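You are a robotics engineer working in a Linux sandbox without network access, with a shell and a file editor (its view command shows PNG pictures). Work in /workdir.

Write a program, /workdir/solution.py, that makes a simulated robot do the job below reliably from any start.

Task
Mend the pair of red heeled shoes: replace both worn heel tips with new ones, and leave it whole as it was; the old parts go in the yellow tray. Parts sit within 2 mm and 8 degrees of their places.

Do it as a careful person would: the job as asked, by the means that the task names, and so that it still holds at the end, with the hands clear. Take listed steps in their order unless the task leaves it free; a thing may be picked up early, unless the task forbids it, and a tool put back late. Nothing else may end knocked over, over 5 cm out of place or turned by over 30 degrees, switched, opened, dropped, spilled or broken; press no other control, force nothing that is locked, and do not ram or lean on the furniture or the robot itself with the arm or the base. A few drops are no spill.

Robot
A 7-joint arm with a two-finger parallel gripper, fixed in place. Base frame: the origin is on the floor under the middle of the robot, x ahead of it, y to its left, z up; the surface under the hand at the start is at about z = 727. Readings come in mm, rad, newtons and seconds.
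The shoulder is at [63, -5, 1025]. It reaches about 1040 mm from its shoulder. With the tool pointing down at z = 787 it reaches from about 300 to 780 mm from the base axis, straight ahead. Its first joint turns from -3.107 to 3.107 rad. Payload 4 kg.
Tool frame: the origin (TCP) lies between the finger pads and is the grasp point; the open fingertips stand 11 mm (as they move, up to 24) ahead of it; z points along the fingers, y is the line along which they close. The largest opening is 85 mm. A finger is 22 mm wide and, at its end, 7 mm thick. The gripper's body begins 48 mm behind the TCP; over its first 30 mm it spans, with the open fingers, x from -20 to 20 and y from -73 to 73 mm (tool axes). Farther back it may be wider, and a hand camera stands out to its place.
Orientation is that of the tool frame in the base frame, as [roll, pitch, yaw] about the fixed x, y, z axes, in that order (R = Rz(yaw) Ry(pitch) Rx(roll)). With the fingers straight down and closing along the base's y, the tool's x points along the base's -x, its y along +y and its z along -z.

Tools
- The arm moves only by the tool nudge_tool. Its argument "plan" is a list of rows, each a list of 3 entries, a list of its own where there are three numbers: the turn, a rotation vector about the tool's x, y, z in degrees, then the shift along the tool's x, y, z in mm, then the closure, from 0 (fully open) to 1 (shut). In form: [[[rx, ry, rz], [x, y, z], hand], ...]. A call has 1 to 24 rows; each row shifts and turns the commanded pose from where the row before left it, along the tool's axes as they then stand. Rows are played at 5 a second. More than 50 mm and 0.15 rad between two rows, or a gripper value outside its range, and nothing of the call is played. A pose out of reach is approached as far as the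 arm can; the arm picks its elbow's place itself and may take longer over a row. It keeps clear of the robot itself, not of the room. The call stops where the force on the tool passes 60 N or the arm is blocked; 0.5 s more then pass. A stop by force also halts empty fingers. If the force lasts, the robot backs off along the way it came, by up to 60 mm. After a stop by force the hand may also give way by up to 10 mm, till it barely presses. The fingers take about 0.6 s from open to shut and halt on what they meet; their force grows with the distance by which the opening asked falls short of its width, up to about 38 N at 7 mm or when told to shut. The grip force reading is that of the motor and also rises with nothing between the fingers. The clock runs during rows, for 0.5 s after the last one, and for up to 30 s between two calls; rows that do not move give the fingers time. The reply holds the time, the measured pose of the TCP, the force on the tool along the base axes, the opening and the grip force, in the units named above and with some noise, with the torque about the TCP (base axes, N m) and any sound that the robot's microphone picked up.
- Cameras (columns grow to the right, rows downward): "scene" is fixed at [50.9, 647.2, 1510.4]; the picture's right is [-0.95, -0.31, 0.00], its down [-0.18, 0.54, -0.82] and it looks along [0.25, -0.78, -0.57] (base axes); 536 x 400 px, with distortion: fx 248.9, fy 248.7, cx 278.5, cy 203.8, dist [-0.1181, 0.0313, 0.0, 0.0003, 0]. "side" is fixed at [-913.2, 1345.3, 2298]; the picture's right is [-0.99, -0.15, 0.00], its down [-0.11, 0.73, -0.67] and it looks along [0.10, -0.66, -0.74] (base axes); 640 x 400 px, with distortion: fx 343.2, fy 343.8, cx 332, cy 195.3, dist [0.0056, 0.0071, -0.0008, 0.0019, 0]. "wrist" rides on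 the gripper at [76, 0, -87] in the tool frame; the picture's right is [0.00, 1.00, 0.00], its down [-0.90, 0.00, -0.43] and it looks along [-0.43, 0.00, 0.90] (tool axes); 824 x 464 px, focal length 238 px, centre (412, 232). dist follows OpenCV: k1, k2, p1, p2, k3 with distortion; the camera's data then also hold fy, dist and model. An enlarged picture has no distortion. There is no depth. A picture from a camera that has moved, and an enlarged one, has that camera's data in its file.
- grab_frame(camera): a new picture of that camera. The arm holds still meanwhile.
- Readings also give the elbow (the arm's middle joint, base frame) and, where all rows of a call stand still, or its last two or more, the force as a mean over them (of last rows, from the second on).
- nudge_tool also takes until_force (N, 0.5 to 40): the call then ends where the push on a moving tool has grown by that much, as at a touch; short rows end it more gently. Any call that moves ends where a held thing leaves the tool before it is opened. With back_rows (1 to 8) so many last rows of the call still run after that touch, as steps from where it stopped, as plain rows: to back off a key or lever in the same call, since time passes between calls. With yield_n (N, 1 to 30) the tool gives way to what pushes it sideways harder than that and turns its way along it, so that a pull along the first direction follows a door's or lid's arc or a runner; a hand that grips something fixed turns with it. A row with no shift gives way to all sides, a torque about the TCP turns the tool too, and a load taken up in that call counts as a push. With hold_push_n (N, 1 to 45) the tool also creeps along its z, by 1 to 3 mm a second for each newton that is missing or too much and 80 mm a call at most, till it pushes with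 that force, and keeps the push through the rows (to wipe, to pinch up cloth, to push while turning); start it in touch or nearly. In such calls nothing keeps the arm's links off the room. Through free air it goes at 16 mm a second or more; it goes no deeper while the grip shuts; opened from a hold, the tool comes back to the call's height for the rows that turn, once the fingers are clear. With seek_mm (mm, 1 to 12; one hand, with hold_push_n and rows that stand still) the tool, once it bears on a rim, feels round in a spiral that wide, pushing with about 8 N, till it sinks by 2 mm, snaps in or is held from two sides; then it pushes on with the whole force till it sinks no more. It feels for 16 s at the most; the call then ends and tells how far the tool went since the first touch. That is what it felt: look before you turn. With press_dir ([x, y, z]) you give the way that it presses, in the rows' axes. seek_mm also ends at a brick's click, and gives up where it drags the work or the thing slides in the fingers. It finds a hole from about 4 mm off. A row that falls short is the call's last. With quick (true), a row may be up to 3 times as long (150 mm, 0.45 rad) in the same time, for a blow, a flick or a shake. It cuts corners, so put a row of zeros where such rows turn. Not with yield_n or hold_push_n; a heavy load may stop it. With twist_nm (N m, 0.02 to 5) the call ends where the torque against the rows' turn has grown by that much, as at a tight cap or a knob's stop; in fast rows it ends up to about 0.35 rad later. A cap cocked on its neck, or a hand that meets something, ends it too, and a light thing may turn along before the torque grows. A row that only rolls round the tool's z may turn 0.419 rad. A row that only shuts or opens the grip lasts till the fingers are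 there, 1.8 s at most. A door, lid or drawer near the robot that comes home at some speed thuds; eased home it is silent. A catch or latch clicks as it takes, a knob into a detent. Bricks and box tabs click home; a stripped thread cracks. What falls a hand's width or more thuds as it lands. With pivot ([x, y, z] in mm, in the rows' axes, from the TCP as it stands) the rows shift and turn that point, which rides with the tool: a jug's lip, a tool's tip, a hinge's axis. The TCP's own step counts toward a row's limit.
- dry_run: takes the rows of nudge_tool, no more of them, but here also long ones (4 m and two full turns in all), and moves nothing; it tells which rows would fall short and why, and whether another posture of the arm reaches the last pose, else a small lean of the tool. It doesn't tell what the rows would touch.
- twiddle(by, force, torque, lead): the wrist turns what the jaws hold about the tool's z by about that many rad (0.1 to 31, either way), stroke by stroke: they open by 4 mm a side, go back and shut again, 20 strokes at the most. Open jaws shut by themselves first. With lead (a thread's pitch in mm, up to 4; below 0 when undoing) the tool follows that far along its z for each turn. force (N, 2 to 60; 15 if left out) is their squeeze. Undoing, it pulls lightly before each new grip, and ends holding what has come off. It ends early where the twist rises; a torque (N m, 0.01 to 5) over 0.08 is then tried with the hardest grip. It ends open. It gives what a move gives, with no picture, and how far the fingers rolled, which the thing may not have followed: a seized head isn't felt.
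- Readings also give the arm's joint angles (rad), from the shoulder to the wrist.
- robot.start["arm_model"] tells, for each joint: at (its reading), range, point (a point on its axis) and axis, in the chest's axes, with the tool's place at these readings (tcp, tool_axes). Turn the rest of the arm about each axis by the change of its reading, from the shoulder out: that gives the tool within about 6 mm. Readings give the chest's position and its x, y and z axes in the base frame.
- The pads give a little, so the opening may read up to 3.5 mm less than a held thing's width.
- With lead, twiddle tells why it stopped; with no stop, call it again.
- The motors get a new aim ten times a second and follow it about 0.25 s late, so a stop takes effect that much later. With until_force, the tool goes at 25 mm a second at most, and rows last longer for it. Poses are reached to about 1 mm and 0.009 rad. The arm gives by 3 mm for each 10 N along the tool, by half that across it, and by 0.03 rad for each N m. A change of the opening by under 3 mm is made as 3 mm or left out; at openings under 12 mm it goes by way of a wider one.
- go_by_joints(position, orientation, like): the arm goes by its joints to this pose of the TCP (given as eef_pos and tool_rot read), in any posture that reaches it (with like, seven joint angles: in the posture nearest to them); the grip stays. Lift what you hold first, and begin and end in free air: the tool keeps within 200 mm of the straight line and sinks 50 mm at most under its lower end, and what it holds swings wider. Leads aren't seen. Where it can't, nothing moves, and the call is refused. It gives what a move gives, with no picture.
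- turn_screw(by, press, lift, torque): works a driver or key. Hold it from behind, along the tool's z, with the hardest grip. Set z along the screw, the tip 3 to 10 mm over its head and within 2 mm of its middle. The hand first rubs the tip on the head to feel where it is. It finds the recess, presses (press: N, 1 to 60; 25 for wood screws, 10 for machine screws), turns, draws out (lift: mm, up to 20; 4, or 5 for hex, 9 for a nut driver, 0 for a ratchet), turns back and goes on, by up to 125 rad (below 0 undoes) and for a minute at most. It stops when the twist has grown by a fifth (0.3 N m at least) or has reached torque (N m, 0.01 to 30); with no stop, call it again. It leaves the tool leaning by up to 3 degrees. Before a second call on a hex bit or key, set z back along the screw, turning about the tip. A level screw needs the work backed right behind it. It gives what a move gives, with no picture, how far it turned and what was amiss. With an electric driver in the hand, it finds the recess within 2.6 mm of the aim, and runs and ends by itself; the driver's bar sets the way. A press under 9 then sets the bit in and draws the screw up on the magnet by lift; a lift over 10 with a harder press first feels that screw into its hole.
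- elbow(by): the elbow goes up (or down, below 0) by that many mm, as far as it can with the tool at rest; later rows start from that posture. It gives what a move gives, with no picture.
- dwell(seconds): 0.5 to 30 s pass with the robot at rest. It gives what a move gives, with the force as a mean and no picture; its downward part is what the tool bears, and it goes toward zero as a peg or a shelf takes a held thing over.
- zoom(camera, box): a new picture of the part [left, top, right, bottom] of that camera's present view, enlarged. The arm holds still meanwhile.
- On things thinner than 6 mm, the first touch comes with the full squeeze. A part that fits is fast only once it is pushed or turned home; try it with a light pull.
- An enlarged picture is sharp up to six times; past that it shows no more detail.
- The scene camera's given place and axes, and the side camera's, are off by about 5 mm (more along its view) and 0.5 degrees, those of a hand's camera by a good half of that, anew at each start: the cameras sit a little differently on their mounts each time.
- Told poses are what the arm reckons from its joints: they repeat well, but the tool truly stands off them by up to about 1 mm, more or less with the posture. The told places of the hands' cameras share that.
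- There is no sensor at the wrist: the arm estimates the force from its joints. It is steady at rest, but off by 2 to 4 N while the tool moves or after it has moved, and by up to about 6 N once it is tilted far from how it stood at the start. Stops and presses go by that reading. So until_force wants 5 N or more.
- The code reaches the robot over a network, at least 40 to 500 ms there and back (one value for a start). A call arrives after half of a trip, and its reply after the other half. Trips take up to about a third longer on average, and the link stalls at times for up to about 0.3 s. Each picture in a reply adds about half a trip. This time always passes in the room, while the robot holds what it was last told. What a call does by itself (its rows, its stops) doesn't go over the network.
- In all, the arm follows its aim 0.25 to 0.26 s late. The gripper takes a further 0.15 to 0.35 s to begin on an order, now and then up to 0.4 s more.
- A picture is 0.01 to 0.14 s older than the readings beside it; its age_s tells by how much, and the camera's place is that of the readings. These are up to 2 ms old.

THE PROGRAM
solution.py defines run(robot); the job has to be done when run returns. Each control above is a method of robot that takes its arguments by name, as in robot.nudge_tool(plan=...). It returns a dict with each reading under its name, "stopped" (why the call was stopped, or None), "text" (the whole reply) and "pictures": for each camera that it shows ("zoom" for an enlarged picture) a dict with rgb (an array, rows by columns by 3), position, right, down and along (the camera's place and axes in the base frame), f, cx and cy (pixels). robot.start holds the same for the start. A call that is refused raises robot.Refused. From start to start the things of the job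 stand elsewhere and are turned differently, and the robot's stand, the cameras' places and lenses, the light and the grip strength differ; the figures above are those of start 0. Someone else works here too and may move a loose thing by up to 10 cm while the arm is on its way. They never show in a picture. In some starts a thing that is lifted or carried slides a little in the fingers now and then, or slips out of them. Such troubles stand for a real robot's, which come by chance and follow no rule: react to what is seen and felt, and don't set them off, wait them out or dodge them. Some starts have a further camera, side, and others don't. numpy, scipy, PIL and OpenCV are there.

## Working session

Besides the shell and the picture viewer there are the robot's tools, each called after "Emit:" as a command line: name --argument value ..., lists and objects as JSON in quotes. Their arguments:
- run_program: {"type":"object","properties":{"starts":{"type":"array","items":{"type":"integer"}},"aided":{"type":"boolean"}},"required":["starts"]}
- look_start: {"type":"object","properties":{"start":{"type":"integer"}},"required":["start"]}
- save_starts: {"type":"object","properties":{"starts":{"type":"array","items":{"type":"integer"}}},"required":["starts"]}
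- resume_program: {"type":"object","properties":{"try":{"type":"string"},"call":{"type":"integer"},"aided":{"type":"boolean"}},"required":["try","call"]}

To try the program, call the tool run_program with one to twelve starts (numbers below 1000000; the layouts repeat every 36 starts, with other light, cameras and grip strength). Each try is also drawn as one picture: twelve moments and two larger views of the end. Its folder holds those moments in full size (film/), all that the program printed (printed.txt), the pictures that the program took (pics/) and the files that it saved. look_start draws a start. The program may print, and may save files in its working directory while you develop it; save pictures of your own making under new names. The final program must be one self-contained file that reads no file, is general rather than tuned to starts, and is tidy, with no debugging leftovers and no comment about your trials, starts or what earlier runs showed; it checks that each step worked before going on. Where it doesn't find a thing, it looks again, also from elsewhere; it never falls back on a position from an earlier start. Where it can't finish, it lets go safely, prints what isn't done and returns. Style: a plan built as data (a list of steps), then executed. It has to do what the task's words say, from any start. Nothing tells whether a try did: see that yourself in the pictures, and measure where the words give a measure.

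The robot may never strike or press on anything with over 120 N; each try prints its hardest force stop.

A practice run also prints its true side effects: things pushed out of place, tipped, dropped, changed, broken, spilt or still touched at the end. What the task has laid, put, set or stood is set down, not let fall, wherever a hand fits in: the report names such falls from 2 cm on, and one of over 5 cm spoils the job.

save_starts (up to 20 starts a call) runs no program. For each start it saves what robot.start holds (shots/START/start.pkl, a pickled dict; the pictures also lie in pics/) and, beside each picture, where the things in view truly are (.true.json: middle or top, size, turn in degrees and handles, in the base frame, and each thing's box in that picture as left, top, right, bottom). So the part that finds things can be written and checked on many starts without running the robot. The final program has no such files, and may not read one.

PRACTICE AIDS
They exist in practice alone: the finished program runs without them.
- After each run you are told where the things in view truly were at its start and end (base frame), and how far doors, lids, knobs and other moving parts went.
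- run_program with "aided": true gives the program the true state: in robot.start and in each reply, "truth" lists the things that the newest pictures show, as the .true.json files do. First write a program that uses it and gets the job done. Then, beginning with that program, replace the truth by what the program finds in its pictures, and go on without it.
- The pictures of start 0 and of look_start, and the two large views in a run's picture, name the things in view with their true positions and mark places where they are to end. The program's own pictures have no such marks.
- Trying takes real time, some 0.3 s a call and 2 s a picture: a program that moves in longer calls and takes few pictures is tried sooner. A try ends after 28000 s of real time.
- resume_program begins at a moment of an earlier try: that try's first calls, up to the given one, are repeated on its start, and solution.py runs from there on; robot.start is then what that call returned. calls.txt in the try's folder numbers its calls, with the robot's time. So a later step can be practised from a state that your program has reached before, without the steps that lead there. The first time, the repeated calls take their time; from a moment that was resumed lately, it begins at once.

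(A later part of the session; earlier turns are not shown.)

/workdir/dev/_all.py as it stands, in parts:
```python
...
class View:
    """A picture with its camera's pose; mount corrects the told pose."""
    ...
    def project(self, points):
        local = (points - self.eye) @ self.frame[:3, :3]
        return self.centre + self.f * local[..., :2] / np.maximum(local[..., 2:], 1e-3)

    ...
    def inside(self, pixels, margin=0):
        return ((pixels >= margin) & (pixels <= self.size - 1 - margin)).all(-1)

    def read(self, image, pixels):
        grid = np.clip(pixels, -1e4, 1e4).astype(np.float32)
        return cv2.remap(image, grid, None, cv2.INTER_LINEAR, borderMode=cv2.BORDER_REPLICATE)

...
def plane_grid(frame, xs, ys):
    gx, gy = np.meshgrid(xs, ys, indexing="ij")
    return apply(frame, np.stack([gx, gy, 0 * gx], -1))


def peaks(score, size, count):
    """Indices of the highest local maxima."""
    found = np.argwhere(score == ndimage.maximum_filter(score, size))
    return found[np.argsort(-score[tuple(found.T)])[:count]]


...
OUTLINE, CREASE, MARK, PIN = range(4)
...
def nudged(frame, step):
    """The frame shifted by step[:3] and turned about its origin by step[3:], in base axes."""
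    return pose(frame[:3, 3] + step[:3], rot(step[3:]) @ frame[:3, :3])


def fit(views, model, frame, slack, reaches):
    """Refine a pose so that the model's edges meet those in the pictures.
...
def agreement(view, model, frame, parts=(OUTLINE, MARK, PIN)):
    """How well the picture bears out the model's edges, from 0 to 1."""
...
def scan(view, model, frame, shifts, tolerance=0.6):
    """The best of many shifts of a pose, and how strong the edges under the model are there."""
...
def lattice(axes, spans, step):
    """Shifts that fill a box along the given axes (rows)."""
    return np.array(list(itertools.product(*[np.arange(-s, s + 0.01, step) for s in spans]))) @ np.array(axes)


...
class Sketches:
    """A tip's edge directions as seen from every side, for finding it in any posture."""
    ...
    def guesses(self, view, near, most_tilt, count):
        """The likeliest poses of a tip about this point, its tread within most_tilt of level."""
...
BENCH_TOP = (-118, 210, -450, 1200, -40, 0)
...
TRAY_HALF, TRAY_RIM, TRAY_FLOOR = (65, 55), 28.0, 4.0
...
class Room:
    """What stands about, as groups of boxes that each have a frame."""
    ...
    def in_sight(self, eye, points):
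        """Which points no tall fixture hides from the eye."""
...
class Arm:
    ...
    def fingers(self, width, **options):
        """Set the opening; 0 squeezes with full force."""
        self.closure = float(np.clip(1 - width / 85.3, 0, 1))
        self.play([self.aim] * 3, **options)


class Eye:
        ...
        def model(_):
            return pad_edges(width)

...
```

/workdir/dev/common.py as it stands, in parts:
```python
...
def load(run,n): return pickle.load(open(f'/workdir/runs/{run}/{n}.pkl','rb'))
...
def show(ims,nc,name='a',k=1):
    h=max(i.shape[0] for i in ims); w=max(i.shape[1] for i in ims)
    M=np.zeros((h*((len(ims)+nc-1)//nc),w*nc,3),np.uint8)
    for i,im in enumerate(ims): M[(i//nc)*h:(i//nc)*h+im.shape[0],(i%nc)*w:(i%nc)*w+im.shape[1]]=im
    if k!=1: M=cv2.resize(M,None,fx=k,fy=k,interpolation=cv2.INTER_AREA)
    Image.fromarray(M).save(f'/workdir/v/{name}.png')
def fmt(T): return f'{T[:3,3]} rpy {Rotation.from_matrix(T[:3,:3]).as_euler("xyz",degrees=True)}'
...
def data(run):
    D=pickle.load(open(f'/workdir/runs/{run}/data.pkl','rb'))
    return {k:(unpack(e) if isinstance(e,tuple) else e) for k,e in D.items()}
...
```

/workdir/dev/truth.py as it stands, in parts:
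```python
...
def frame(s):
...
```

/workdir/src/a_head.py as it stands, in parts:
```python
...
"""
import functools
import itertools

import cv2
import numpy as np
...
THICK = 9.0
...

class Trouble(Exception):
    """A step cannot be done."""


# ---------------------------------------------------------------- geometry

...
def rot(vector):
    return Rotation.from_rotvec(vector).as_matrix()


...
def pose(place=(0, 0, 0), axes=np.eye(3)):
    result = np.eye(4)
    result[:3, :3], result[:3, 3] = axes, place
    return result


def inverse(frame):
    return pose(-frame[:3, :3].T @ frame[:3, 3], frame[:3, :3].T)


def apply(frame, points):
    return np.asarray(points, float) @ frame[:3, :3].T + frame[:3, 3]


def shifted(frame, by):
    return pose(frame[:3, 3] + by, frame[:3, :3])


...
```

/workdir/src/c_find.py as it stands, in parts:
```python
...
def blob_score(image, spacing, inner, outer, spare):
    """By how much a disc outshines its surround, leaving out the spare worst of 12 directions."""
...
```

```bash
cd /workdir; cat src/f_plan.py; cat dev/common.py dev/truth.py dev/collect1.py dev/t7.py
```

```text
# ---------------------------------------------------------------- planning

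class Planner:
    """Chooses grasps and places that the arm reaches and the hand has room for."""

    def __init__(self, arm, room):
        self.arm, self.room = arm, room

    def way_up(self, tool):
        """Poses from this one up to the travel height, first sliding out along the pads."""
        out = unit(Z - tool[2, 1] * tool[:3, 1])
        poses = [shifted(tool, step * out) for step in (0, 12, 24, 36)]
        start = poses[-1]
        rise = max(self.room.bench[2, 3] + TRAVEL_HEIGHT - start[2, 3], 0)
        return poses + [self.arm.within_reach(shifted(start, share * rise * Z)) for share in (0.25, 0.5, 0.75, 1)]

    def strain(self, tool):
        """How awkward a pose is for the arm; infinite where it is out of reach."""
        spare = self.arm.spare_reach(shifted(tool, 36 * Z))
        if spare < 0 or np.linalg.norm(self.arm.to_wrist(tool)[:2]) < 230:
            return np.inf
        lean = np.arccos(np.clip(-tool[2, 2], -1, 1))
        return (lean / 0.7) ** 2 + 3 * max(abs(self.arm.twist(tool)) - 2.3, 0) + max(30 - spare, 0) / 30

    def best(self, options):
        """Of (cost, tool, width, result), the cheapest with room for the hand: (cost, opening, result)."""
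        choice = (np.inf, None, None)
        for cost, tool, width, result in sorted(options, key=lambda option: option[0]):
            if cost >= choice[0]:
                break
            for play, extra in ((12, 0.0), (7, 0.8)):
                spare = self.room.clearance([tool], width + play)
                if spare >= 0:
                    spare = self.room.clearance(self.way_up(tool)[1:], width + play, spare)
                total = cost + extra + 3 * (1 - spare / 6) ** 2
                if spare >= 0 and total < choice[0]:
                    choice = (total, width + play, result)
        return choice

    def can_seat(self, seat, grasp, width):
        tool = seat @ grasp
        return (overhang(grasp, width) < 4 and -grasp[2, 2] > np.cos(0.72) and self.strain(tool) < np.inf
                and self.room.clearance([shifted(tool, 6 * Z)], width + 12) >= 0)

    def grasp_to_seat(self, tip, seat):
        """A grasp with which the tip can go straight onto the heel."""
        return self.best([(cost + self.strain(tip @ grasp) + self.strain(seat @ grasp), tip @ grasp, width, (grasp, width))
                          for grasp, width, cost in square_grasps()
                          if tip[2, 2] > 0.5 and abs((tip @ grasp)[2, 1]) < 0.3 and self.can_seat(seat, grasp, width)])

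    def grasp_to_move(self, tip, righting):
        """Any grasp that lifts the tip; with righting, one that can then lay it down tread up."""
        options = []
        for grasp, width, cost in itertools.chain(rough_grasps(tip), square_grasps()):
            tool = tip @ grasp
            if -tool[2, 2] > np.cos(np.radians(53)):
                if righting:
                    cost += min((extra + (np.arccos(np.clip(-(axes @ grasp[:3, :3])[2, 2], -1, 1)) / 0.8) ** 2
                                 for axes, extra in resting_postures() if self.can_lay(axes, grasp, width)), default=30)
                options.append((cost + self.strain(tool), tool, width, (grasp, width)))
        return self.best(options)

    @staticmethod
    def can_lay(axes, grasp, width):
        """Whether the fingers stay above a flat top as the tip comes to rest with these axes."""
        tool = stood_on(1.5 * Z, axes) @ grasp
        corners = [(x, y * (width / 2 + 10.5), finger_reach(width)) for x in (-11, 11) for y in (-1, 1)]
        return -tool[2, 2] > np.cos(np.radians(53)) and apply(tool, corners)[:, 2].min() > 0.9

    def place_on_bench(self, grasp, width, near):
        """An open spot to lay the held tip on, as the tool's pose there."""
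        bench, spots = self.room.bench, []
        for x, y in itertools.product(range(-60, 150, 20), range(-300, 300, 20)):
            spot = apply(bench, (x, y, 0))
            ring = circle(spot + 7 * Z, 42, 24, 0)[:, :3]
            if self.room.distance(np.vstack([ring, (ring + spot + 7 * Z) / 2]), 3) >= 3:
                headroom = self.room.distance((spot + 110 * Z)[None], 100)
                spots.append(((100 - headroom) / 15 + np.linalg.norm(spot - near) / 150, spot))
        options = []
        for (spot_cost, spot), (axes, cost) in itertools.product(sorted(spots, key=lambda s: s[0])[:12], resting_postures()):
            if self.can_lay(axes, grasp, width):
                for yaw in np.arange(12) * np.pi / 6:
                    tool = stood_on(spot + 1.5 * Z, rot(yaw * Z) @ axes) @ grasp
                    options.append((spot_cost + cost + self.strain(tool) + 0.2 * apart(tool, self.arm.tool)[1],
                                    tool, width, tool))
        return self.best(options)

    def place_in_tray(self, tray, grasp, width, taken):
        """A spot on the tray's floor, apart from the tips already there, as the tool's pose."""
        options = []
        for x, y, quarter, lean in itertools.product((-30, 0, 30), (-14, 0, 14), range(4), (0, 0.15, 0.3, 0.45)):
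            spot = apply(tray, (x, y, TRAY_FLOOR + 1))
            crowding = sum(max(55 - np.linalg.norm((spot - other[:3, 3])[:2]), 0) for other in taken) / 10
            axes = hand_axes(heading(tray) + quarter * np.pi / 2, lean * unit(np.cross(spot - self.arm.shoulder, Z)))
            tool = stood_on(spot, axes @ grasp[:3, :3].T) @ grasp
            tool = shifted(tool, max(spot[2] + 3 - apply(tool, hand_skin(round(width) + 12)[0][0])[:, 2].min(), 0) * Z)
            cost = crowding + abs(y) / 20 + (x == 0) + 0.3 * apart(tool, self.arm.tool)[1]
            options.append((cost + self.strain(tool), tool, width, tool))
        return self.best(options)


import pickle, glob, sys, os, time, json
from PIL import Image
src=''.join(open(f).read() for f in sorted(glob.glob('/workdir/src/[a-z]_*.py')))
open('/workdir/dev/_all.py','w').write(src)
exec(compile(src,'/workdir/dev/_all.py','exec'))
np.set_printoptions(precision=2, suppress=True, linewidth=200)
def load(run,n): return pickle.load(open(f'/workdir/runs/{run}/{n}.pkl','rb'))
def pic(r):
    p=r['pictures']; return p.get('zoom') or p.get('wrist')
CAM=pose([75.98,-.87,-86.15],rot(rotvec(np.array([[0,1,0],[-.9026,0,-.4304],[-.4304,0,.9026]]).T)))
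def draw(view,model,frame,im=None,col=None):
    im=view.rgb.copy() if im is None else im
    rows=model(apply(inverse(frame),view.eye))
    for u,r in zip(view.project(apply(frame,rows[:,:3])),rows):
        if np.abs(u).max()<5000: cv2.circle(im,(int(u[0]*16),int(u[1]*16)),16,col or [(255,0,0),(0,255,255),(255,255,0),(0,255,0)][int(r[7])],-1,cv2.LINE_AA,4)
    return im
def show(ims,nc,name='a',k=1):
    h=max(i.shape[0] for i in ims); w=max(i.shape[1] for i in ims)
    M=np.zeros((h*((len(ims)+nc-1)//nc),w*nc,3),np.uint8)
    for i,im in enumerate(ims): M[(i//nc)*h:(i//nc)*h+im.shape[0],(i%nc)*w:(i%nc)*w+im.shape[1]]=im
    if k!=1: M=cv2.resize(M,None,fx=k,fy=k,interpolation=cv2.INTER_AREA)
    Image.fromarray(M).save(f'/workdir/v/{name}.png')
def fmt(T): return f'{T[:3,3]} rpy {Rotation.from_matrix(T[:3,:3]).as_euler("xyz",degrees=True)}'
def unpack(e):
    F,f,c,png=e; v=View(dict(position=F[:3,3],right=F[:3,0],down=F[:3,1],along=F[:3,2],f=f,cx=c[0]+.5,cy=c[1]+.5,rgb=cv2.imdecode(png,1))); return v
def data(run):
    D=pickle.load(open(f'/workdir/runs/{run}/data.pkl','rb'))
    return {k:(unpack(e) if isinstance(e,tuple) else e) for k,e in D.items()}
def wire(view,F,boxes,im=None,col=(0,255,0)):
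    im=(255*(view.rgb/255.)**.7).astype('u1') if im is None else im
    for b in boxes:
        C=np.array(list(itertools.product(b[0:2],b[2:4],b[4:6])),float)
        for i in range(8):
            for k in (1,2,4):
                if not i&k:
                    P=apply(F,np.linspace(C[i],C[i|k],30)); P=P[(P-view.eye)@view.frame[:3,2]>20]
                    if len(P)>1: cv2.polylines(im,[(view.project(P)*16).astype('i4')],False,col,1,cv2.LINE_AA,4)
    return im
import pickle,json,glob,numpy as np
def things(s):
    seen={}
    for f in glob.glob(f'/workdir/shots/{s%36}/pics/*.true.json'):
        for t in json.load(open(f))['things']:
            seen[(t['name'],tuple(t.get('centre',t.get('top'))))]=t
    return list(seen.values())
def frame(s):
    T=things(s); w=[t for t in T if t['name']=='worn heel tip']
    a,b=np.array(w[0]['centre']),np.array(w[1]['centre']); yaw=np.radians(w[0]['yaw'])
    ey=np.array([-np.sin(yaw),np.cos(yaw),0]); d=(a-b)/np.linalg.norm(a-b)
    if d@ey<0: d=-d
    ey=d; ex=np.array([ey[1],-ey[0],0])
    o=(a+b)/2; o[2]-=139.7
    return o,np.array([ex,ey,[0,0,1]]).T
def run(robot):
    import pickle
    np.set_printoptions(precision=2, suppress=True, linewidth=200)
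    arm = Arm(robot); eye = Eye(robot, arm); D = {}
    def keep(n, v): D[n] = (v.frame, v.f, v.centre, cv2.imencode('.png', v.rgb)[1]); return v
    arm.closure = 1 - 56 / 85.3
    bench = None
    for az in (0.15, 0.8, -0.6):
        out = rot(az * Z) @ X
        print('swing', arm.swing(pose(arm.shoulder * (1, 1, 0) + 330 * out + 1100 * Z, hand_axes(az, np.cross(out, Z) * .4))))
        print('cal', eye.calibrate(), eye.mount[:3, 3], np.degrees(rotvec(eye.mount[:3, :3])))
        v = keep(f's{az}', eye.whole())
        for g in bench_guesses(v, 3):
            z = eye.close_up([seat_of(g, s)[:3, 3] for s in (1, -1)], 32)
            T = [find_upright(z, plate_edges, seat_of(g, s), 8, .16) for s in (1, -1)]
            A = [agreement(z, plate_edges, t) for t in T]
            print('guess', g[:3, 3], [t[:3, 3] for t in T], A)
            if min(A) > .55:
                d = T[0][:3, 3] - T[1][:3, 3]
                bench = pose((T[0][:3, 3] + T[1][:3, 3]) / 2 - TREAD_HEIGHT * Z, rot(Z * np.arctan2(-d[0], d[1]))); break
        if bench is not None: break
    yaw = heading(bench)
    for s in (1, -1):
        arm.swing(arm.within_reach(pose(apply(bench, (-40, s * 52, 215)), hand_axes(yaw))))
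        for q in (1, -1):
            z = keep(f'h{s}{q}', eye.close_up(seat_of(bench, q)[:3, 3], 30))
            t = find_upright(z, plate_edges, seat_of(bench, q), 5, .08); print('worn', s, q, t[:3, 3], np.degrees(heading(t)), agreement(z, plate_edges, t))
    truth = {}
    for k, (at, box) in enumerate([((-140, 0, 250), ((-115, -140), (-20, 140))), ((-20, 210, 250), ((-115, 90), (40, 350))), ((50, 200, 250), ((30, 90), (205, 350)))]):
        print(arm.swing(arm.within_reach(pose(apply(bench, at), hand_axes(yaw)))), arm.last_joint)
        keep(f'W{k}', eye.whole())
        keep(f'v{k}', eye.close_up(apply(bench, [box[0] + (15,), box[1] + (15,)]), 5))
    for t in robot.start['truth']:
        if t['name'] == 'black heel tip': truth[tuple(t['centre'])] = t
    for k, c in enumerate(truth):
        for j, dy in enumerate((-40, 70)):
            arm.swing(arm.within_reach(pose(np.array(c) + bench[:3, :3] @ (-70, dy, 205), hand_axes(yaw))))
            keep(f't{k}{j}', eye.close_up(np.array(c, float), 40))
    D['bench'] = bench; D['truth'] = list(truth.values()); D['mount'] = eye.mount
    pickle.dump(D, open('data.pkl', 'wb'))
from common import *
from truth import things, frame
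class Fake: pass
for s in range(36):
    r=Fake(); r.start=pickle.load(open(f'../shots/{s}/start.pkl','rb')); arm=Arm(r); o,R=frame(s); B=pose(o,R)
    tips=[t for t in things(s) if t['name']=='black heel tip']; tray=B@pose((23,-200,0))
    def mk(t,sg):
        A=rot(Z*np.radians(t['yaw']))@rot(X*sg*np.radians(t['tilt'])); T=pose(np.array(t['centre'])+A@Z*10.15,A)
        return shifted(T,Z*(o[2]-apply(T,TIP_HULL)[:,2].min()))
    for i,t in enumerate(tips):
        for sg in ((1,-1) if t['tilt']>20 else (1,)):
            T=mk(t,sg); room=Room(B,[(tray,TRAY),(mk(tips[1-i],1),TIP)]); P=Planner(arm,room)
            if room.distance(apply(T,TIP_PLATE[TIP_PLATE[:,2]>-5]),1)==0: continue
            t0=time.time(); c,op,g=P.grasp_to_seat(T,seat_of(B,1))
            tag=f"{s} {apply(inverse(B),T[:3,3]).round()} yaw {np.degrees(heading(inverse(B)@T)):.0f} tilt {sg*t['tilt']}"
            if g is not None:
                if c>3.5: print(tag,f'seat cost {c:.1f} open {op} pitch {np.degrees(np.arccos(-g[0][2,2])):.0f} clr {room.clearance([T@g[0]],op):.1f}')
            else:
                c,op,g=P.grasp_to_move(T,True)
                if g is None: print(tag,'NONE'); continue
                arm.tool=T@g[0]; pl=P.place_on_bench(*g,T[:3,3])
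                print(tag,f'ROUGH cost {c:.1f} open {op:.0f} w {g[1]:.0f} lean {np.degrees(np.arccos(-(T@g[0])[2,2])):.0f} clr {room.clearance([T@g[0]],op):.1f} t {time.time()-t0:.1f}', pl[2] is not None and (apply(inverse(B),pl[2][:3,3]).round(),round(pl[0],1)))
    g=pose((3,0,16),DOWN); arm.tool=seat_of(B,1)@g; c,op,tool=Planner(arm,Room(B,[(tray,TRAY)])).place_in_tray(tray,g,34,[])
    if c>2: print(s,'tray',c)
```

View /workdir/start0/pics/000_scene.png

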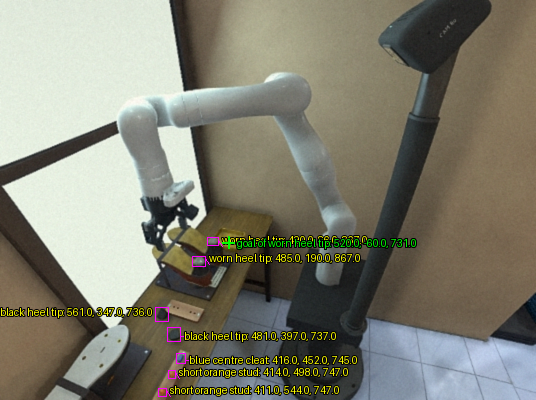

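```bash
cd /workdir/dev; cat > t8.py <<'E'
from common import *
D=data('006_start17')
show([D[k].rgb for k in ('W0','W1','v0','v1')],2,k=0.75)
print(D['truth']); print(fmt(D['bench']))
E
python t8.py; cat ../runs/006_start17/calls.txt | head -40; ls ../runs/006_start17; cat ../shots/17/pics/*wrist.true.json | head -c 1800
```

```text
[{'name': 'black heel tip', 'centre': [471.0, 276.0, 746.0], 'size': [34.0, 34.0, 20.0], 'yaw': -8.0, 'tilt': 35, 'foot_top_z': [727.0, 764.0]}, {'name': 'black heel tip', 'centre': [437.0, 509.0, 747.0], 'size': [34.0, 34.0, 20.0], 'yaw': -10.0, 'tilt': 0, 'foot_top_z': [736.0, 757.0]}]
[564.12 315.38 736.36] rpy [ 0.    0.   82.74]
1 5.4 s nudge_tool
2 6.5 s nudge_tool
3 6.6 s zoom
4 6.8 s grab_frame
5 7.1 s zoom
6 7.2 s zoom
7 10.7 s nudge_tool
8 10.8 s zoom
9 10.9 s zoom
10 12.1 s nudge_tool
11 12.2 s zoom
12 12.3 s zoom
13 13.7 s nudge_tool
14 13.8 s grab_frame
15 13.9 s zoom
16 16.1 s nudge_tool
17 16.1 s grab_frame
18 16.2 s zoom
19 17.5 s nudge_tool
20 17.5 s grab_frame
21 17.6 s zoom
22 19.6 s nudge_tool
23 19.7 s zoom
24 21.3 s nudge_tool
25 21.4 s zoom
26 23.4 s nudge_tool
27 23.4 s zoom
28 24.8 s nudge_tool
29 24.9 s zoom
calls.txt
data.pkl
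film
film.png
pics
printed.txt
solution.py
{"time_s": 0.0, "things": [{"name": "black heel tip", "centre": [471.0, 276.0, 746.0], "size": [34.0, 34.0, 20.0], "yaw": -8.0, "tilt": 35, "foot_top_z": [727.0, 764.0], "box": [395, 159, 414, 180]}, {"name": "black heel tip", "centre": [437.0, 509.0, 747.0], "size": [34.0, 34.0, 20.0], "yaw": -10.0, "tilt": 0, "foot_top_z": [736.0, 757.0], "box": [528, 138, 553, 161]}, {"name": "worn heel tip", "centre": [616.0, 309.0, 876.0], "size": [34.0, 34.0, 20.0], "yaw": 83.0, "tilt": 0, "foot_top_z": [866.0, 886.0], "box": [417, 269, 441, 291]}, {"name": "worn heel tip", "centre": [513.0, 322.0, 876.0], "size": [34.0, 34.0, 20.0], "yaw": 83.0, "tilt": 0, "foot_top_z": [866.0, 886.0], "box": [426, 206, 454, 232]}, {"name": "scrap", "top": [765.0, 314.0, 740.0], "size": [104.0, 124.0], "yaw": -7.0}, {"name": "blue centre cleat", "centre": [243.0, 298.0, 755.0], "size": [21.0, 12.0, 19.0], "yaw": -7.0, "tilt": 0, "foot_top_z": [745.0, 764.0], "box": [416, 0, 425, 10]}]}
```

View /workdir/v/a.png

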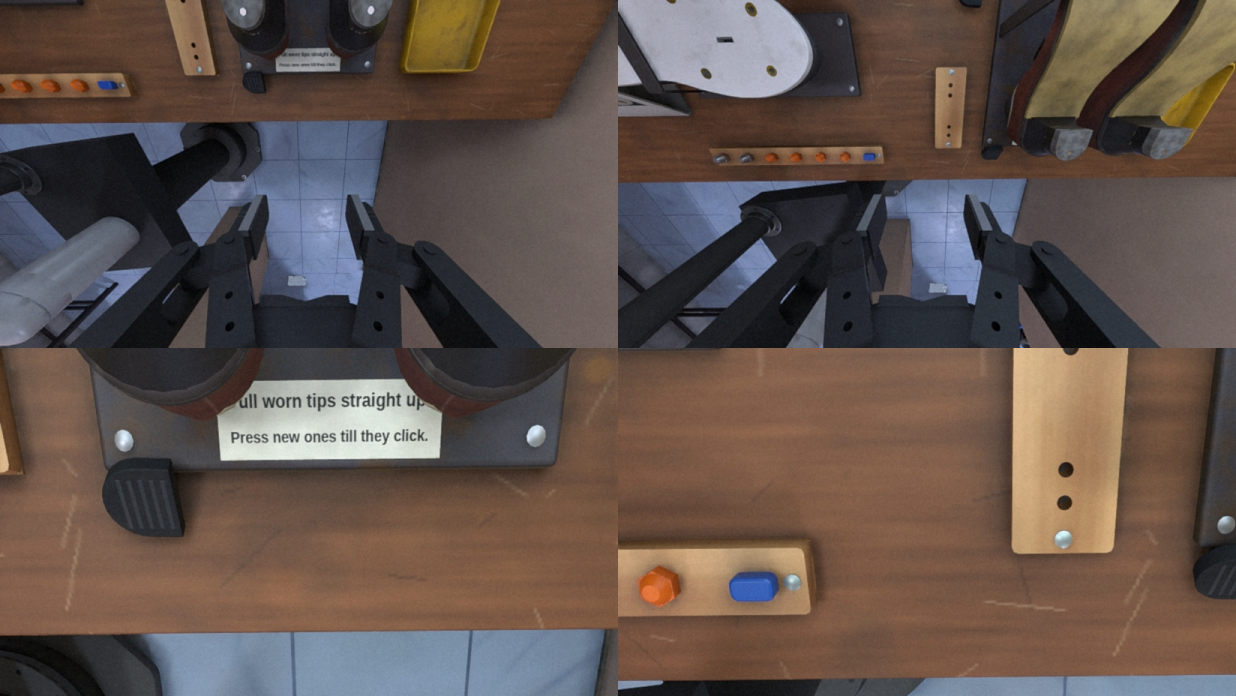

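```bash
cd /workdir; python - <<'E'
import re
p='src/a_head.py'; s=open(p).read()
s=s.replace('''import functools
import itertools
''','''import functools
import itertools
from dataclasses import dataclass
''')
s=s.replace('''

class Trouble(Exception):
    """A step cannot be done."""
''','''
LEFT, RIGHT = 1, -1
WORN, NEW, BARE = "worn", "new", "bare"


class Mishap(Exception):
    """Something went amiss that another attempt may put right."""


class Trouble(Exception):
    """A step cannot be done."""


@dataclass(eq=False)
class Tip:
    """A tip that lies about."""
    kind: str
    frame: np.ndarray


@dataclass
class Hold:
    """A tip in the fingers; grasp is the tool's pose in the tip's frame."""
    kind: str
    grasp: np.ndarray
    width: float
''')
open(p,'w').write(s)

p='src/c_find.py'; s=open(p).read()
s=s.rstrip('\n')+'''


def bench_grid(view, bench, height):
    """Points 2 mm apart over the bench, their log colours, and which of them show above the fingers."""
    grid = plane_grid(shifted(bench, height * Z), np.arange(-150, 240, 2.0), np.arange(-480, 760, 2.0))
    pixels = view.project(grid)
    return grid, view.read(view.tone, pixels), view.inside(pixels, 3) & (pixels[..., 1] < view.centre[1] + 0.06 * view.f)


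def find_tray(view, bench):
    """The yellow tray's pose and whether all of it shows, or None."""
    grid, tone, shown = bench_grid(view, bench, TRAY_RIM / 2)
    yellow = cv2.GaussianBlur(tone[..., 1] - tone[..., 2] - np.maximum(tone[..., 0] - tone[..., 1] - 0.3, 0), (0, 0), 1)
    plain, top = np.percentile(yellow[shown], (40, 99.5)) if shown.any() else (0, 0)
    labels, count = ndimage.label(ndimage.binary_opening(shown & (yellow > max((plain + top) / 2, plain + 0.5))))
    if count == 0:
        return None
    patch = labels == 1 + np.argmax(np.bincount(labels.ravel())[1:])
    if patch.sum() < 300:
        return None
    corners = cv2.boxPoints(cv2.minAreaRect(grid[patch][:, :2].astype(np.float32)))
    short, long = sorted((corners[1] - corners[0], corners[2] - corners[1]), key=np.linalg.norm)
    tray = pose(np.append(corners.mean(0), bench[2, 3]), rot(np.arctan2(long[1], long[0]) * Z))
    excess = np.linalg.norm([long, short], axis=1) - 2 * np.array(TRAY_HALF)
    return tray, bool(np.all(np.abs(excess - 6) < 10) and shown[ndimage.binary_dilation(patch)].all())


def tip_spots(view, room, kind):
    """Points where a loose tip of this kind may lie, with a score each, best first."""
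    grid, tone, shown = bench_grid(view, room.bench, 14)
    local = apply(inverse(room.bench), grid)
    shown &= (local[..., 0] > BENCH_TOP[0]) & (local[..., 0] < BENCH_TOP[1] - 8) & room.in_sight(view.eye, grid)
    score = blob_score(-tone[..., 0] if kind == NEW else tone[..., 2], 2.0, 13, 28, 3) * shown
    return [(score[i, j], grid[i, j]) for i, j in peaks(score, 15, 30) if score[i, j] > 0.05]


def evidence(view, model, frame):
    """How many of the model's edge samples the picture bears out, less a toll on all of them."""
    rows = model(apply(inverse(frame), view.eye))
    return (agreement(view, model, frame) - 0.4) * np.count_nonzero(rows[:, 7] != CREASE)


def face_tone(view, frame):
    """The log brightness of that face of the plate which is turned to the eye."""
    face = shifted(frame, 0 if (view.eye - frame[:3, 3]) @ frame[:3, 2] > 0 else -THICK * frame[:3, 2])
    span = np.linspace(-11, 11, 12)
    return float(np.median(view.read(view.tone, view.project(plane_grid(face, span, span)))[..., 2]))


def find_tip(view, sketches, near):
    """The likeliest pose of a tip that lies about this point."""
    fits = [fit([view], sketches.model, guess, (5, 5, 4, 0.2, 0.2, 0.2), (2.5, 2, 1.5, 1, 1, 0.7, 0.5, 0.5))
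            for most_tilt, count in ((0.9, 6), (np.pi, 8)) for guess in sketches.guesses(view, near, most_tilt, count)]
    return max(fits, key=lambda frame: evidence(view, sketches.model, frame))


def find_held(view, model, tool, guess):
    """The pose of a tip between the pads, where it may have slid or swung."""
    axes = tool[:3, :3]
    guess = shifted(guess, -((apply(guess, Sketches.MIDDLE) - tool[:3, 3]) @ axes[:, 1]) * axes[:, 1])
    shifts = lattice(axes.T[::2], (9, 9), 1.0)
    starts = sorted((scan(view, model, nudged(guess, np.append(np.zeros(3), swing * axes[:, 1])), shifts)
                     for swing in np.arange(-0.6, 0.61, 0.1)), key=lambda result: -result[0])
    restraint = np.kron(np.eye(2), axes.T) / np.array([4, 1, 4, 0.06, 0.15, 0.06])[:, None]
    fits = [fit([view], model, start, restraint, (2, 1.5, 1, 0.7, 0.5, 0.5))
            for start in [guess] + [start for _, start in starts[:4]]]
    return max(fits, key=lambda frame: evidence(view, model, frame))


'''
open(p,'w').write(s)
E
cd dev; cat > t8.py <<'E'
from common import *
S={NEW:Sketches(new_tip_edges)}
for run in ('006_start0','006_start10','006_start17','006_start30'):
    D=data(run); B=D['bench']; room=Room(B)
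    print(run,[apply(inverse(B),t['centre']).round() for t in D['truth']])
    for k in ('W0','W1','W2'):
        v=D[k]; t0=time.time(); tr=find_tray(v,B); t1=time.time()
        print(k,apply(inverse(B),v.eye).round(),'tray',tr and (fmt(inverse(B)@tr[0]),tr[1]),round(t1-t0,2))
        print('   ',[(round(float(s),2),*apply(inverse(B),p)[:2].round().astype(int).tolist()) for s,p in tip_spots(v,room,NEW)[:7]],round(time.time()-t1,2))
E
python t8.py
```

```text
006_start0 [array([  8., 260.,  10.]), array([ 85., 206.,   9.])]
W0 [-67.  -1. 330.] tray None 0.02
    [(0.63, 0, 246), (0.23, -60, 320), (0.23, 26, 134), (0.22, -54, -164), (0.21, -56, -190), (0.21, -64, 282), (0.21, -16, 140)] 0.19
W1 [ 54. 210. 331.] tray ('[  38. -262.    0.] rpy [ 0.  0. -0.]', False) 0.01
    [(0.68, 88, 206), (0.45, 8, 254), (0.23, -24, 512), (0.22, -26, 570), (0.22, -116, 150), (0.21, -24, 554), (0.18, -116, 176)] 0.18
W2 [124. 200. 330.] tray ('[   2. -245.    0.] rpy [ 0.  0. -0.]', False) 0.01
    [(0.62, 90, 204), (0.45, 10, 254), (0.27, -26, 580), (0.25, -24, 502), (0.23, 170, 598), (0.19, 202, 594), (0.19, -18, -252)] 0.19
006_start10 [array([-60., -17.,   8.]), array([ 32., 119.,  10.])]
W0 [-62.  -1. 340.] tray ('[   4. -188.    0.] rpy [ 0.  0. 90.]', False) 0.01
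    [(0.65, -62, -14), (0.43, 20, 130), (0.25, -56, -190), (0.24, -56, -168), (0.22, -52, 280), (0.2, -58, 322), (0.19, -54, -230)] 0.18
W1 [ 59. 209. 339.] tray ('[  40.62 -236.76    0.  ] rpy [ 0.    0.   -5.71]', False) 0.01
    [(0.58, -64, -12), (0.29, -116, 148), (0.23, 30, 136), (0.18, -24, 560), (0.18, -24, 518), (0.15, -44, 284), (0.14, -24, 308)] 0.18
W2 [128. 197. 340.] tray ('[   6. -233.    0.] rpy [0. 0. 0.]', False) 0.01
    [(0.38, 172, 606), (0.25, 166, 446), (0.24, 34, 134), (0.18, -26, 586), (0.18, -22, 520), (0.17, -42, -212), (0.17, -22, 556)] 0.19
006_start17 [array([-51.,  87.,  10.]), array([176., 151.,  11.])]
W0 [-65.  -1. 338.] tray ('[   2. -203.    0.] rpy [  0.   0. -90.]', False) 0.01
    [(0.6, -54, 88), (0.35, -60, 320), (0.23, -52, -12), (0.21, -54, 278), (0.21, -54, -188), (0.18, -74, -432), (0.17, -40, -74)] 0.19
W1 [ 57. 209. 337.] tray ('[  41. -239.    0.] rpy [ 0.  0. -0.]', False) 0.01
    [(0.58, -56, 94), (0.56, 162, 148), (0.31, -116, 310), (0.27, -116, 266), (0.23, -62, 318), (0.17, 34, 614), (0.17, -90, 498)] 0.19
W2 [127. 198. 336.] tray ('[   7. -237.    0.] rpy [0. 0. 0.]', False) 0.01
    [(0.68, 176, 148), (0.57, -48, 84), (0.38, 166, 608), (0.29, 198, 608), (0.21, -32, 570), (0.19, -30, 470), (0.19, -30, 508)] 0.19
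006_start30 [array([137., 130.,   7.]), array([-68., -59.,   8.])]
W0 [-62.  -0. 339.] tray None 0.01
    [(0.42, -72, -56), (0.28, -56, 320), (0.22, -50, 278), (0.22, -54, -184), (0.21, -50, 16), (0.18, -34, 66), (0.18, 44, 136)] 0.19
W1 [ 58. 208. 340.] tray ('[  36. -255.    0.] rpy [0. 0. 0.]', False) 0.01
    [(0.58, -76, -64), (0.39, -118, 232), (0.39, 132, 136), (0.3, 132, 104), (0.22, -60, 322), (0.21, -116, 266), (0.2, -118, 316)] 0.19
W2 [128. 199. 340.] tray ('[   5.97 -233.67    0.  ] rpy [ 0.    0.   -2.73]', False) 0.01
    [(0.4, 132, 136), (0.38, 168, 606), (0.28, 202, 606), (0.25, -30, 584), (0.25, 132, 104), (0.24, -28, 506), (0.22, -28, 554)] 0.19
```

```bash
cd /workdir/dev; cat > t8.py <<'E'
from common import *
ims=[]
for run in ('006_start0','006_start10','006_start17','006_start30'):
    D=data(run); B=D['bench']; room=Room(B)
    v=D['W0']; ims.append(v.rgb[:260,150:])
    for k in ('W0','W1'):
      v=D[k]
      for n,p in (('tray',(-10,-235,4)),('wood',(-90,-150,0)),('sole',(110,52,150)),('block',(0,160,14))):
        u=v.project(apply(B,p)); 
        if v.inside(u): print(run,k,n,v.rgb[int(u[1]),int(u[0])], v.tone[int(u[1]),int(u[0])])
show(ims,2,k=.8)
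E
python t8.py
```

```text
006_start0 W0 tray [143 127  68] [5.03 4.93 4.38]
006_start0 W0 wood [88 77 55] [4.62 4.49 4.22]
006_start0 W0 block [143 113  92] [5.05 4.84 4.66]
006_start0 W1 tray [91 95 98] [4.62 4.65 4.66]
006_start0 W1 wood [87 74 48] [4.6  4.47 4.12]
006_start0 W1 sole [156 144  91] [5.11 5.04 4.63]
006_start0 W1 block [140 107  88] [5.01 4.76 4.58]
006_start10 W0 tray [155 135  67] [5.11 4.99 4.36]
006_start10 W0 wood [104  90  65] [4.74 4.61 4.32]
006_start10 W0 block [196 152 119] [5.32 5.08 4.87]
006_start10 W1 tray [78 76 53] [4.6  4.56 4.26]
006_start10 W1 wood [92 76 51] [4.65 4.49 4.15]
006_start10 W1 sole [146 128  71] [5.07 4.95 4.42]
006_start10 W1 block [168 121  95] [5.19 4.89 4.66]
006_start17 W0 tray [123  97  40] [4.9  4.69 3.94]
006_start17 W0 wood [86 60 48] [4.57 4.26 4.06]
006_start17 W0 block [139 103  82] [5.   4.74 4.53]
006_start17 W1 tray [83 84 88] [4.56 4.57 4.6 ]
006_start17 W1 wood [89 60 43] [4.64 4.31 4.04]
006_start17 W1 sole [142 127  91] [5.05 4.95 4.64]
006_start17 W1 block [132  99  70] [4.95 4.67 4.37]
006_start30 W0 tray [130 115  66] [4.94 4.84 4.35]
006_start30 W0 wood [80 71 53] [4.52 4.42 4.18]
006_start30 W0 block [125 116  95] [4.9  4.83 4.65]
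006_start30 W1 tray [60 59 45] [4.42 4.4  4.2 ]
006_start30 W1 wood [79 70 50] [4.51 4.38 4.1 ]
006_start30 W1 sole [124 115  94] [4.89 4.81 4.64]
006_start30 W1 block [105  99  76] [4.79 4.73 4.51]
```

View /workdir/v/a.png

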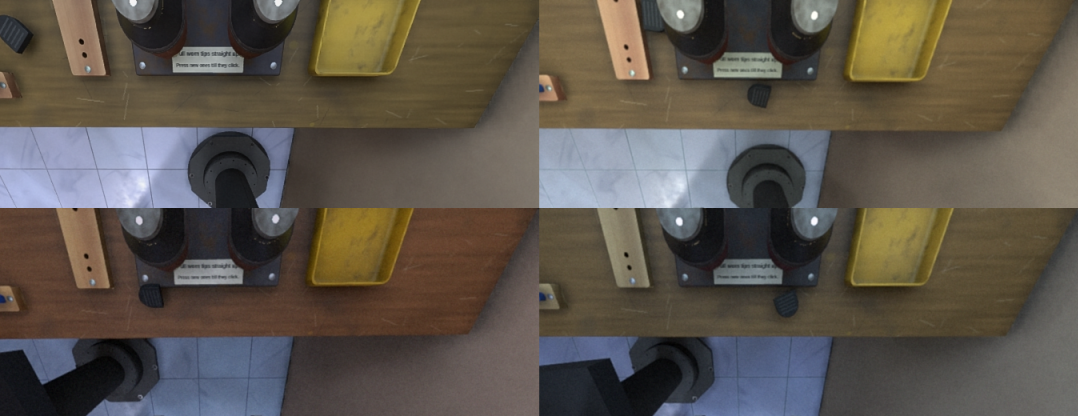

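```bash
cd /workdir; python - <<'E'
p='src/c_find.py'; s=open(p).read()
a=s.index('def bench_grid'); b=s.index('def evidence')
s=s[:a]+'''def bench_grid(view, room):
    """Points 2 mm apart just over the bench, their log colours, and which of them are in plain sight."""
    grid = plane_grid(shifted(room.bench, 14 * Z), np.arange(-150, 240, 2.0), np.arange(-480, 760, 2.0))
    pixels, local = view.project(grid), apply(inverse(room.bench), grid)
    shown = view.inside(pixels, 3) & (pixels[..., 1] < view.centre[1] + 0.06 * view.f)  # the fingers begin there
    shown &= ((local[..., :2] > BENCH_TOP[0:4:2]) & (local[..., :2] < BENCH_TOP[1:4:2])).all(-1)
    shown[shown] = room.in_sight(view.eye, grid[shown])
    return grid, view.read(view.tone, pixels), shown


def find_tray(view, room):
    """The yellow tray's pose and the share of its outline that shows, or None."""
    grid, tone, shown = bench_grid(view, room)
    if not shown.any():
        return None
    _, green, blue = np.exp(tone).transpose(2, 0, 1)
    yellow = np.clip((green - blue - np.median((green - blue)[shown])) / np.median(green[shown]), 0, 0.3) / 0.3
    span = np.arange(-100, 101, 2.0)
    best = (0.25, None)
    for yaw in np.radians(np.arange(-90, 90, 3)):
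        depth = (TRAY_HALF - np.abs(plane_grid(pose(axes=rot(-yaw * Z)), span, span)[..., :2])).min(-1) + 2
        kernel = (np.clip(depth / 2, -1, 1) * np.where(depth > 0, depth < 16, depth > -14)).astype(np.float32)
        kernel /= np.abs(kernel).sum()
        score = cv2.filter2D((2 * yellow - 1) * shown, -1, kernel, borderType=cv2.BORDER_CONSTANT)
        cell = np.unravel_index(np.argmax(score), score.shape)
        if score[cell] > best[0]:
            best = (score[cell], cell, yaw, np.abs(kernel))
    if best[1] is None:
        return None
    score, cell, yaw, weight = best
    share = cv2.filter2D(shown.astype(np.float32), -1, weight, borderType=cv2.BORDER_CONSTANT)[cell]
    tray = pose(grid[cell] - 14 * Z, room.bench[:3, :3] @ rot(yaw * Z))
    return (tray, share) if score > 0.55 * share else None


def tip_spots(view, room, kind):
    """Points where a loose tip of this kind may lie, with a score each, best first."""
    grid, tone, shown = bench_grid(view, room)
    score = blob_score(-tone[..., 0] if kind == NEW else tone[..., 2], 2.0, 13, 28, 3) * ndimage.binary_erosion(shown)
    return [(score[i, j], grid[i, j]) for i, j in peaks(score, 15, 30) if score[i, j] > 0.05]


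'''+s[b:]
open(p,'w').write(s)
E
cd dev; cat > t8.py <<'E'
from common import *
from truth import things, frame
for run in ('006_start0','006_start10','006_start17','006_start30'):
    D=data(run); B=D['bench']; room=Room(B)
    for k in ('W0','W1','W2'):
        v=D[k]; t0=time.time(); tr=find_tray(v,room); t1=time.time()
        print(k,apply(inverse(B),v.eye).round(),'tray',tr and (fmt(inverse(B)@tr[0]),tr[1]),round(t1-t0,2))
for s in range(36):
    st=pickle.load(open(f'../shots/{s}/start.pkl','rb')); B=pose(*frame(s)); v=View(st['pictures']['wrist']); tr=find_tray(v,Room(B))
    print(s,apply(inverse(B),v.eye).round(),'tray',tr and (fmt(inverse(B)@tr[0]),tr[1]))
E
python t8.py
```

```text
W0 [-67.  -1. 330.] tray ('[  14. -206.    0.] rpy [  0.   0. -90.]', np.float32(0.59847593)) 0.38
W1 [ 54. 210. 331.] tray None 0.4
W2 [124. 200. 330.] tray None 0.41
W0 [-62.  -1. 340.] tray ('[  24. -204.    0.] rpy [0. 0. 0.]', np.float32(0.5943728)) 0.39
W1 [ 59. 209. 339.] tray ('[   4. -218.    0.] rpy [0. 0. 3.]', np.float32(0.44668004)) 0.42
W2 [128. 197. 340.] tray ('[100. 390.   0.] rpy [ 0.  0. 81.]', np.float32(0.35236812)) 0.42
W0 [-65.  -1. 338.] tray ('[  16. -206.    0.] rpy [  0.   0. -90.]', np.float32(0.6189918)) 0.36
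W1 [ 57. 209. 337.] tray None 0.42
W2 [127. 198. 336.] tray None 0.42
W0 [-62.  -0. 339.] tray ('[  26. -204.    0.] rpy [0. 0. 0.]', np.float32(0.57796013)) 0.4
W1 [ 58. 208. 340.] tray None 0.43
W2 [128. 199. 340.] tray ('[100. 392.   0.] rpy [ 0.  0. 81.]', np.float32(0.3352084)) 0.45
0 [-93. 150. 434.] tray ('[  24. -216.    0.] rpy [0. 0. 0.]', np.float32(0.90108436))
1 [-226.  -49.  490.] tray ('[  16. -202.    0.] rpy [ 0.  0. -3.]', np.float32(0.6029207))
2 [-59. 142. 452.] tray None
3 [-230.  224.  455.] tray ('[   8. -206.    0.] rpy [  0.   0. -90.]', np.float32(0.66544545))
4 [-372.  276.  513.] tray None
5 [-34. -69. 445.] tray ('[  20. -206.    0.] rpy [0. 0. 0.]', np.float32(0.950762))
6 [-351.  121.  502.] tray None
7 [-113.   55.  425.] tray ('[  10. -206.    0.] rpy [  0.   0. -90.]', np.float32(1.0))
8 [-189.  -59.  438.] tray ('[   8. -212.    0.] rpy [  0.   0. -90.]', np.float32(0.41793668))
9 [-252. -175.  499.] tray ('[  28. -202.    0.] rpy [0. 0. 0.]', np.float32(0.90592027))
10 [-177.  -34.  463.] tray ('[  24. -208.    0.] rpy [ 0.  0. -3.]', np.float32(0.72138286))
11 [-386.  265.  419.] tray None
12 [-346. -344.  450.] tray None
13 [-99. 166. 424.] tray None
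14 [-215. -342.  414.] tray ('[  24. -196.    0.] rpy [0. 0. 0.]', np.float32(0.4616061))
15 [-231.   93.  477.] tray ('[  14. -206.    0.] rpy [  0.   0. -87.]', np.float32(0.5123153))
16 [-180. -184.  451.] tray ('[  22. -200.    0.] rpy [0. 0. 0.]', np.float32(0.67526376))
17 [-55. 172. 448.] tray ('[26. 20.  0.] rpy [  0.   0. -90.]', np.float32(0.27974793))
18 [-322. -265.  450.] tray None
19 [-174.  -51.  420.] tray ('[  16. -200.    0.] rpy [0. 0. 0.]', np.float32(0.6107854))
20 [-332.  258.  415.] tray None
21 [-252.   72.  483.] tray ('[   8. -208.    0.] rpy [  0.   0. -87.]', np.float32(0.5568848))
22 [-117.  178.  481.] tray ('[100. 390.   0.] rpy [  0.   0. -90.]', np.float32(0.3197538))
23 [-182.  317.  430.] tray None
24 [-206. -132.  438.] tray ('[  24. -200.    0.] rpy [0. 0. 0.]', np.float32(0.49472448))
25 [-229. -165.  511.] tray ('[  18. -200.    0.] rpy [0. 0. 0.]', np.float32(0.62573266))
26 [-16. 118. 447.] tray ('[22. 18.  0.] rpy [  0.   0. -90.]', np.float32(0.28399765))
27 [-196. -304.  509.] tray ('[  24. -194.    0.] rpy [0. 0. 0.]', np.float32(0.72948414))
28 [-69. 231. 468.] tray None
29 [-226. -123.  464.] tray ('[  24. -202.    0.] rpy [0. 0. 0.]', np.float32(0.47772565))
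30 [-320.   55.  436.] tray None
31 [-54. -37. 448.] tray ('[  22. -204.    0.] rpy [0. 0. 0.]', np.float32(0.8792497))
32 [-223.  204.  494.] tray ('[100. 388.   0.] rpy [  0.   0. -90.]', np.float32(0.32092613))
33 [-351.  271.  425.] tray None
34 [-224.  212.  426.] tray None
35 [-331.  117.  465.] tray None
```

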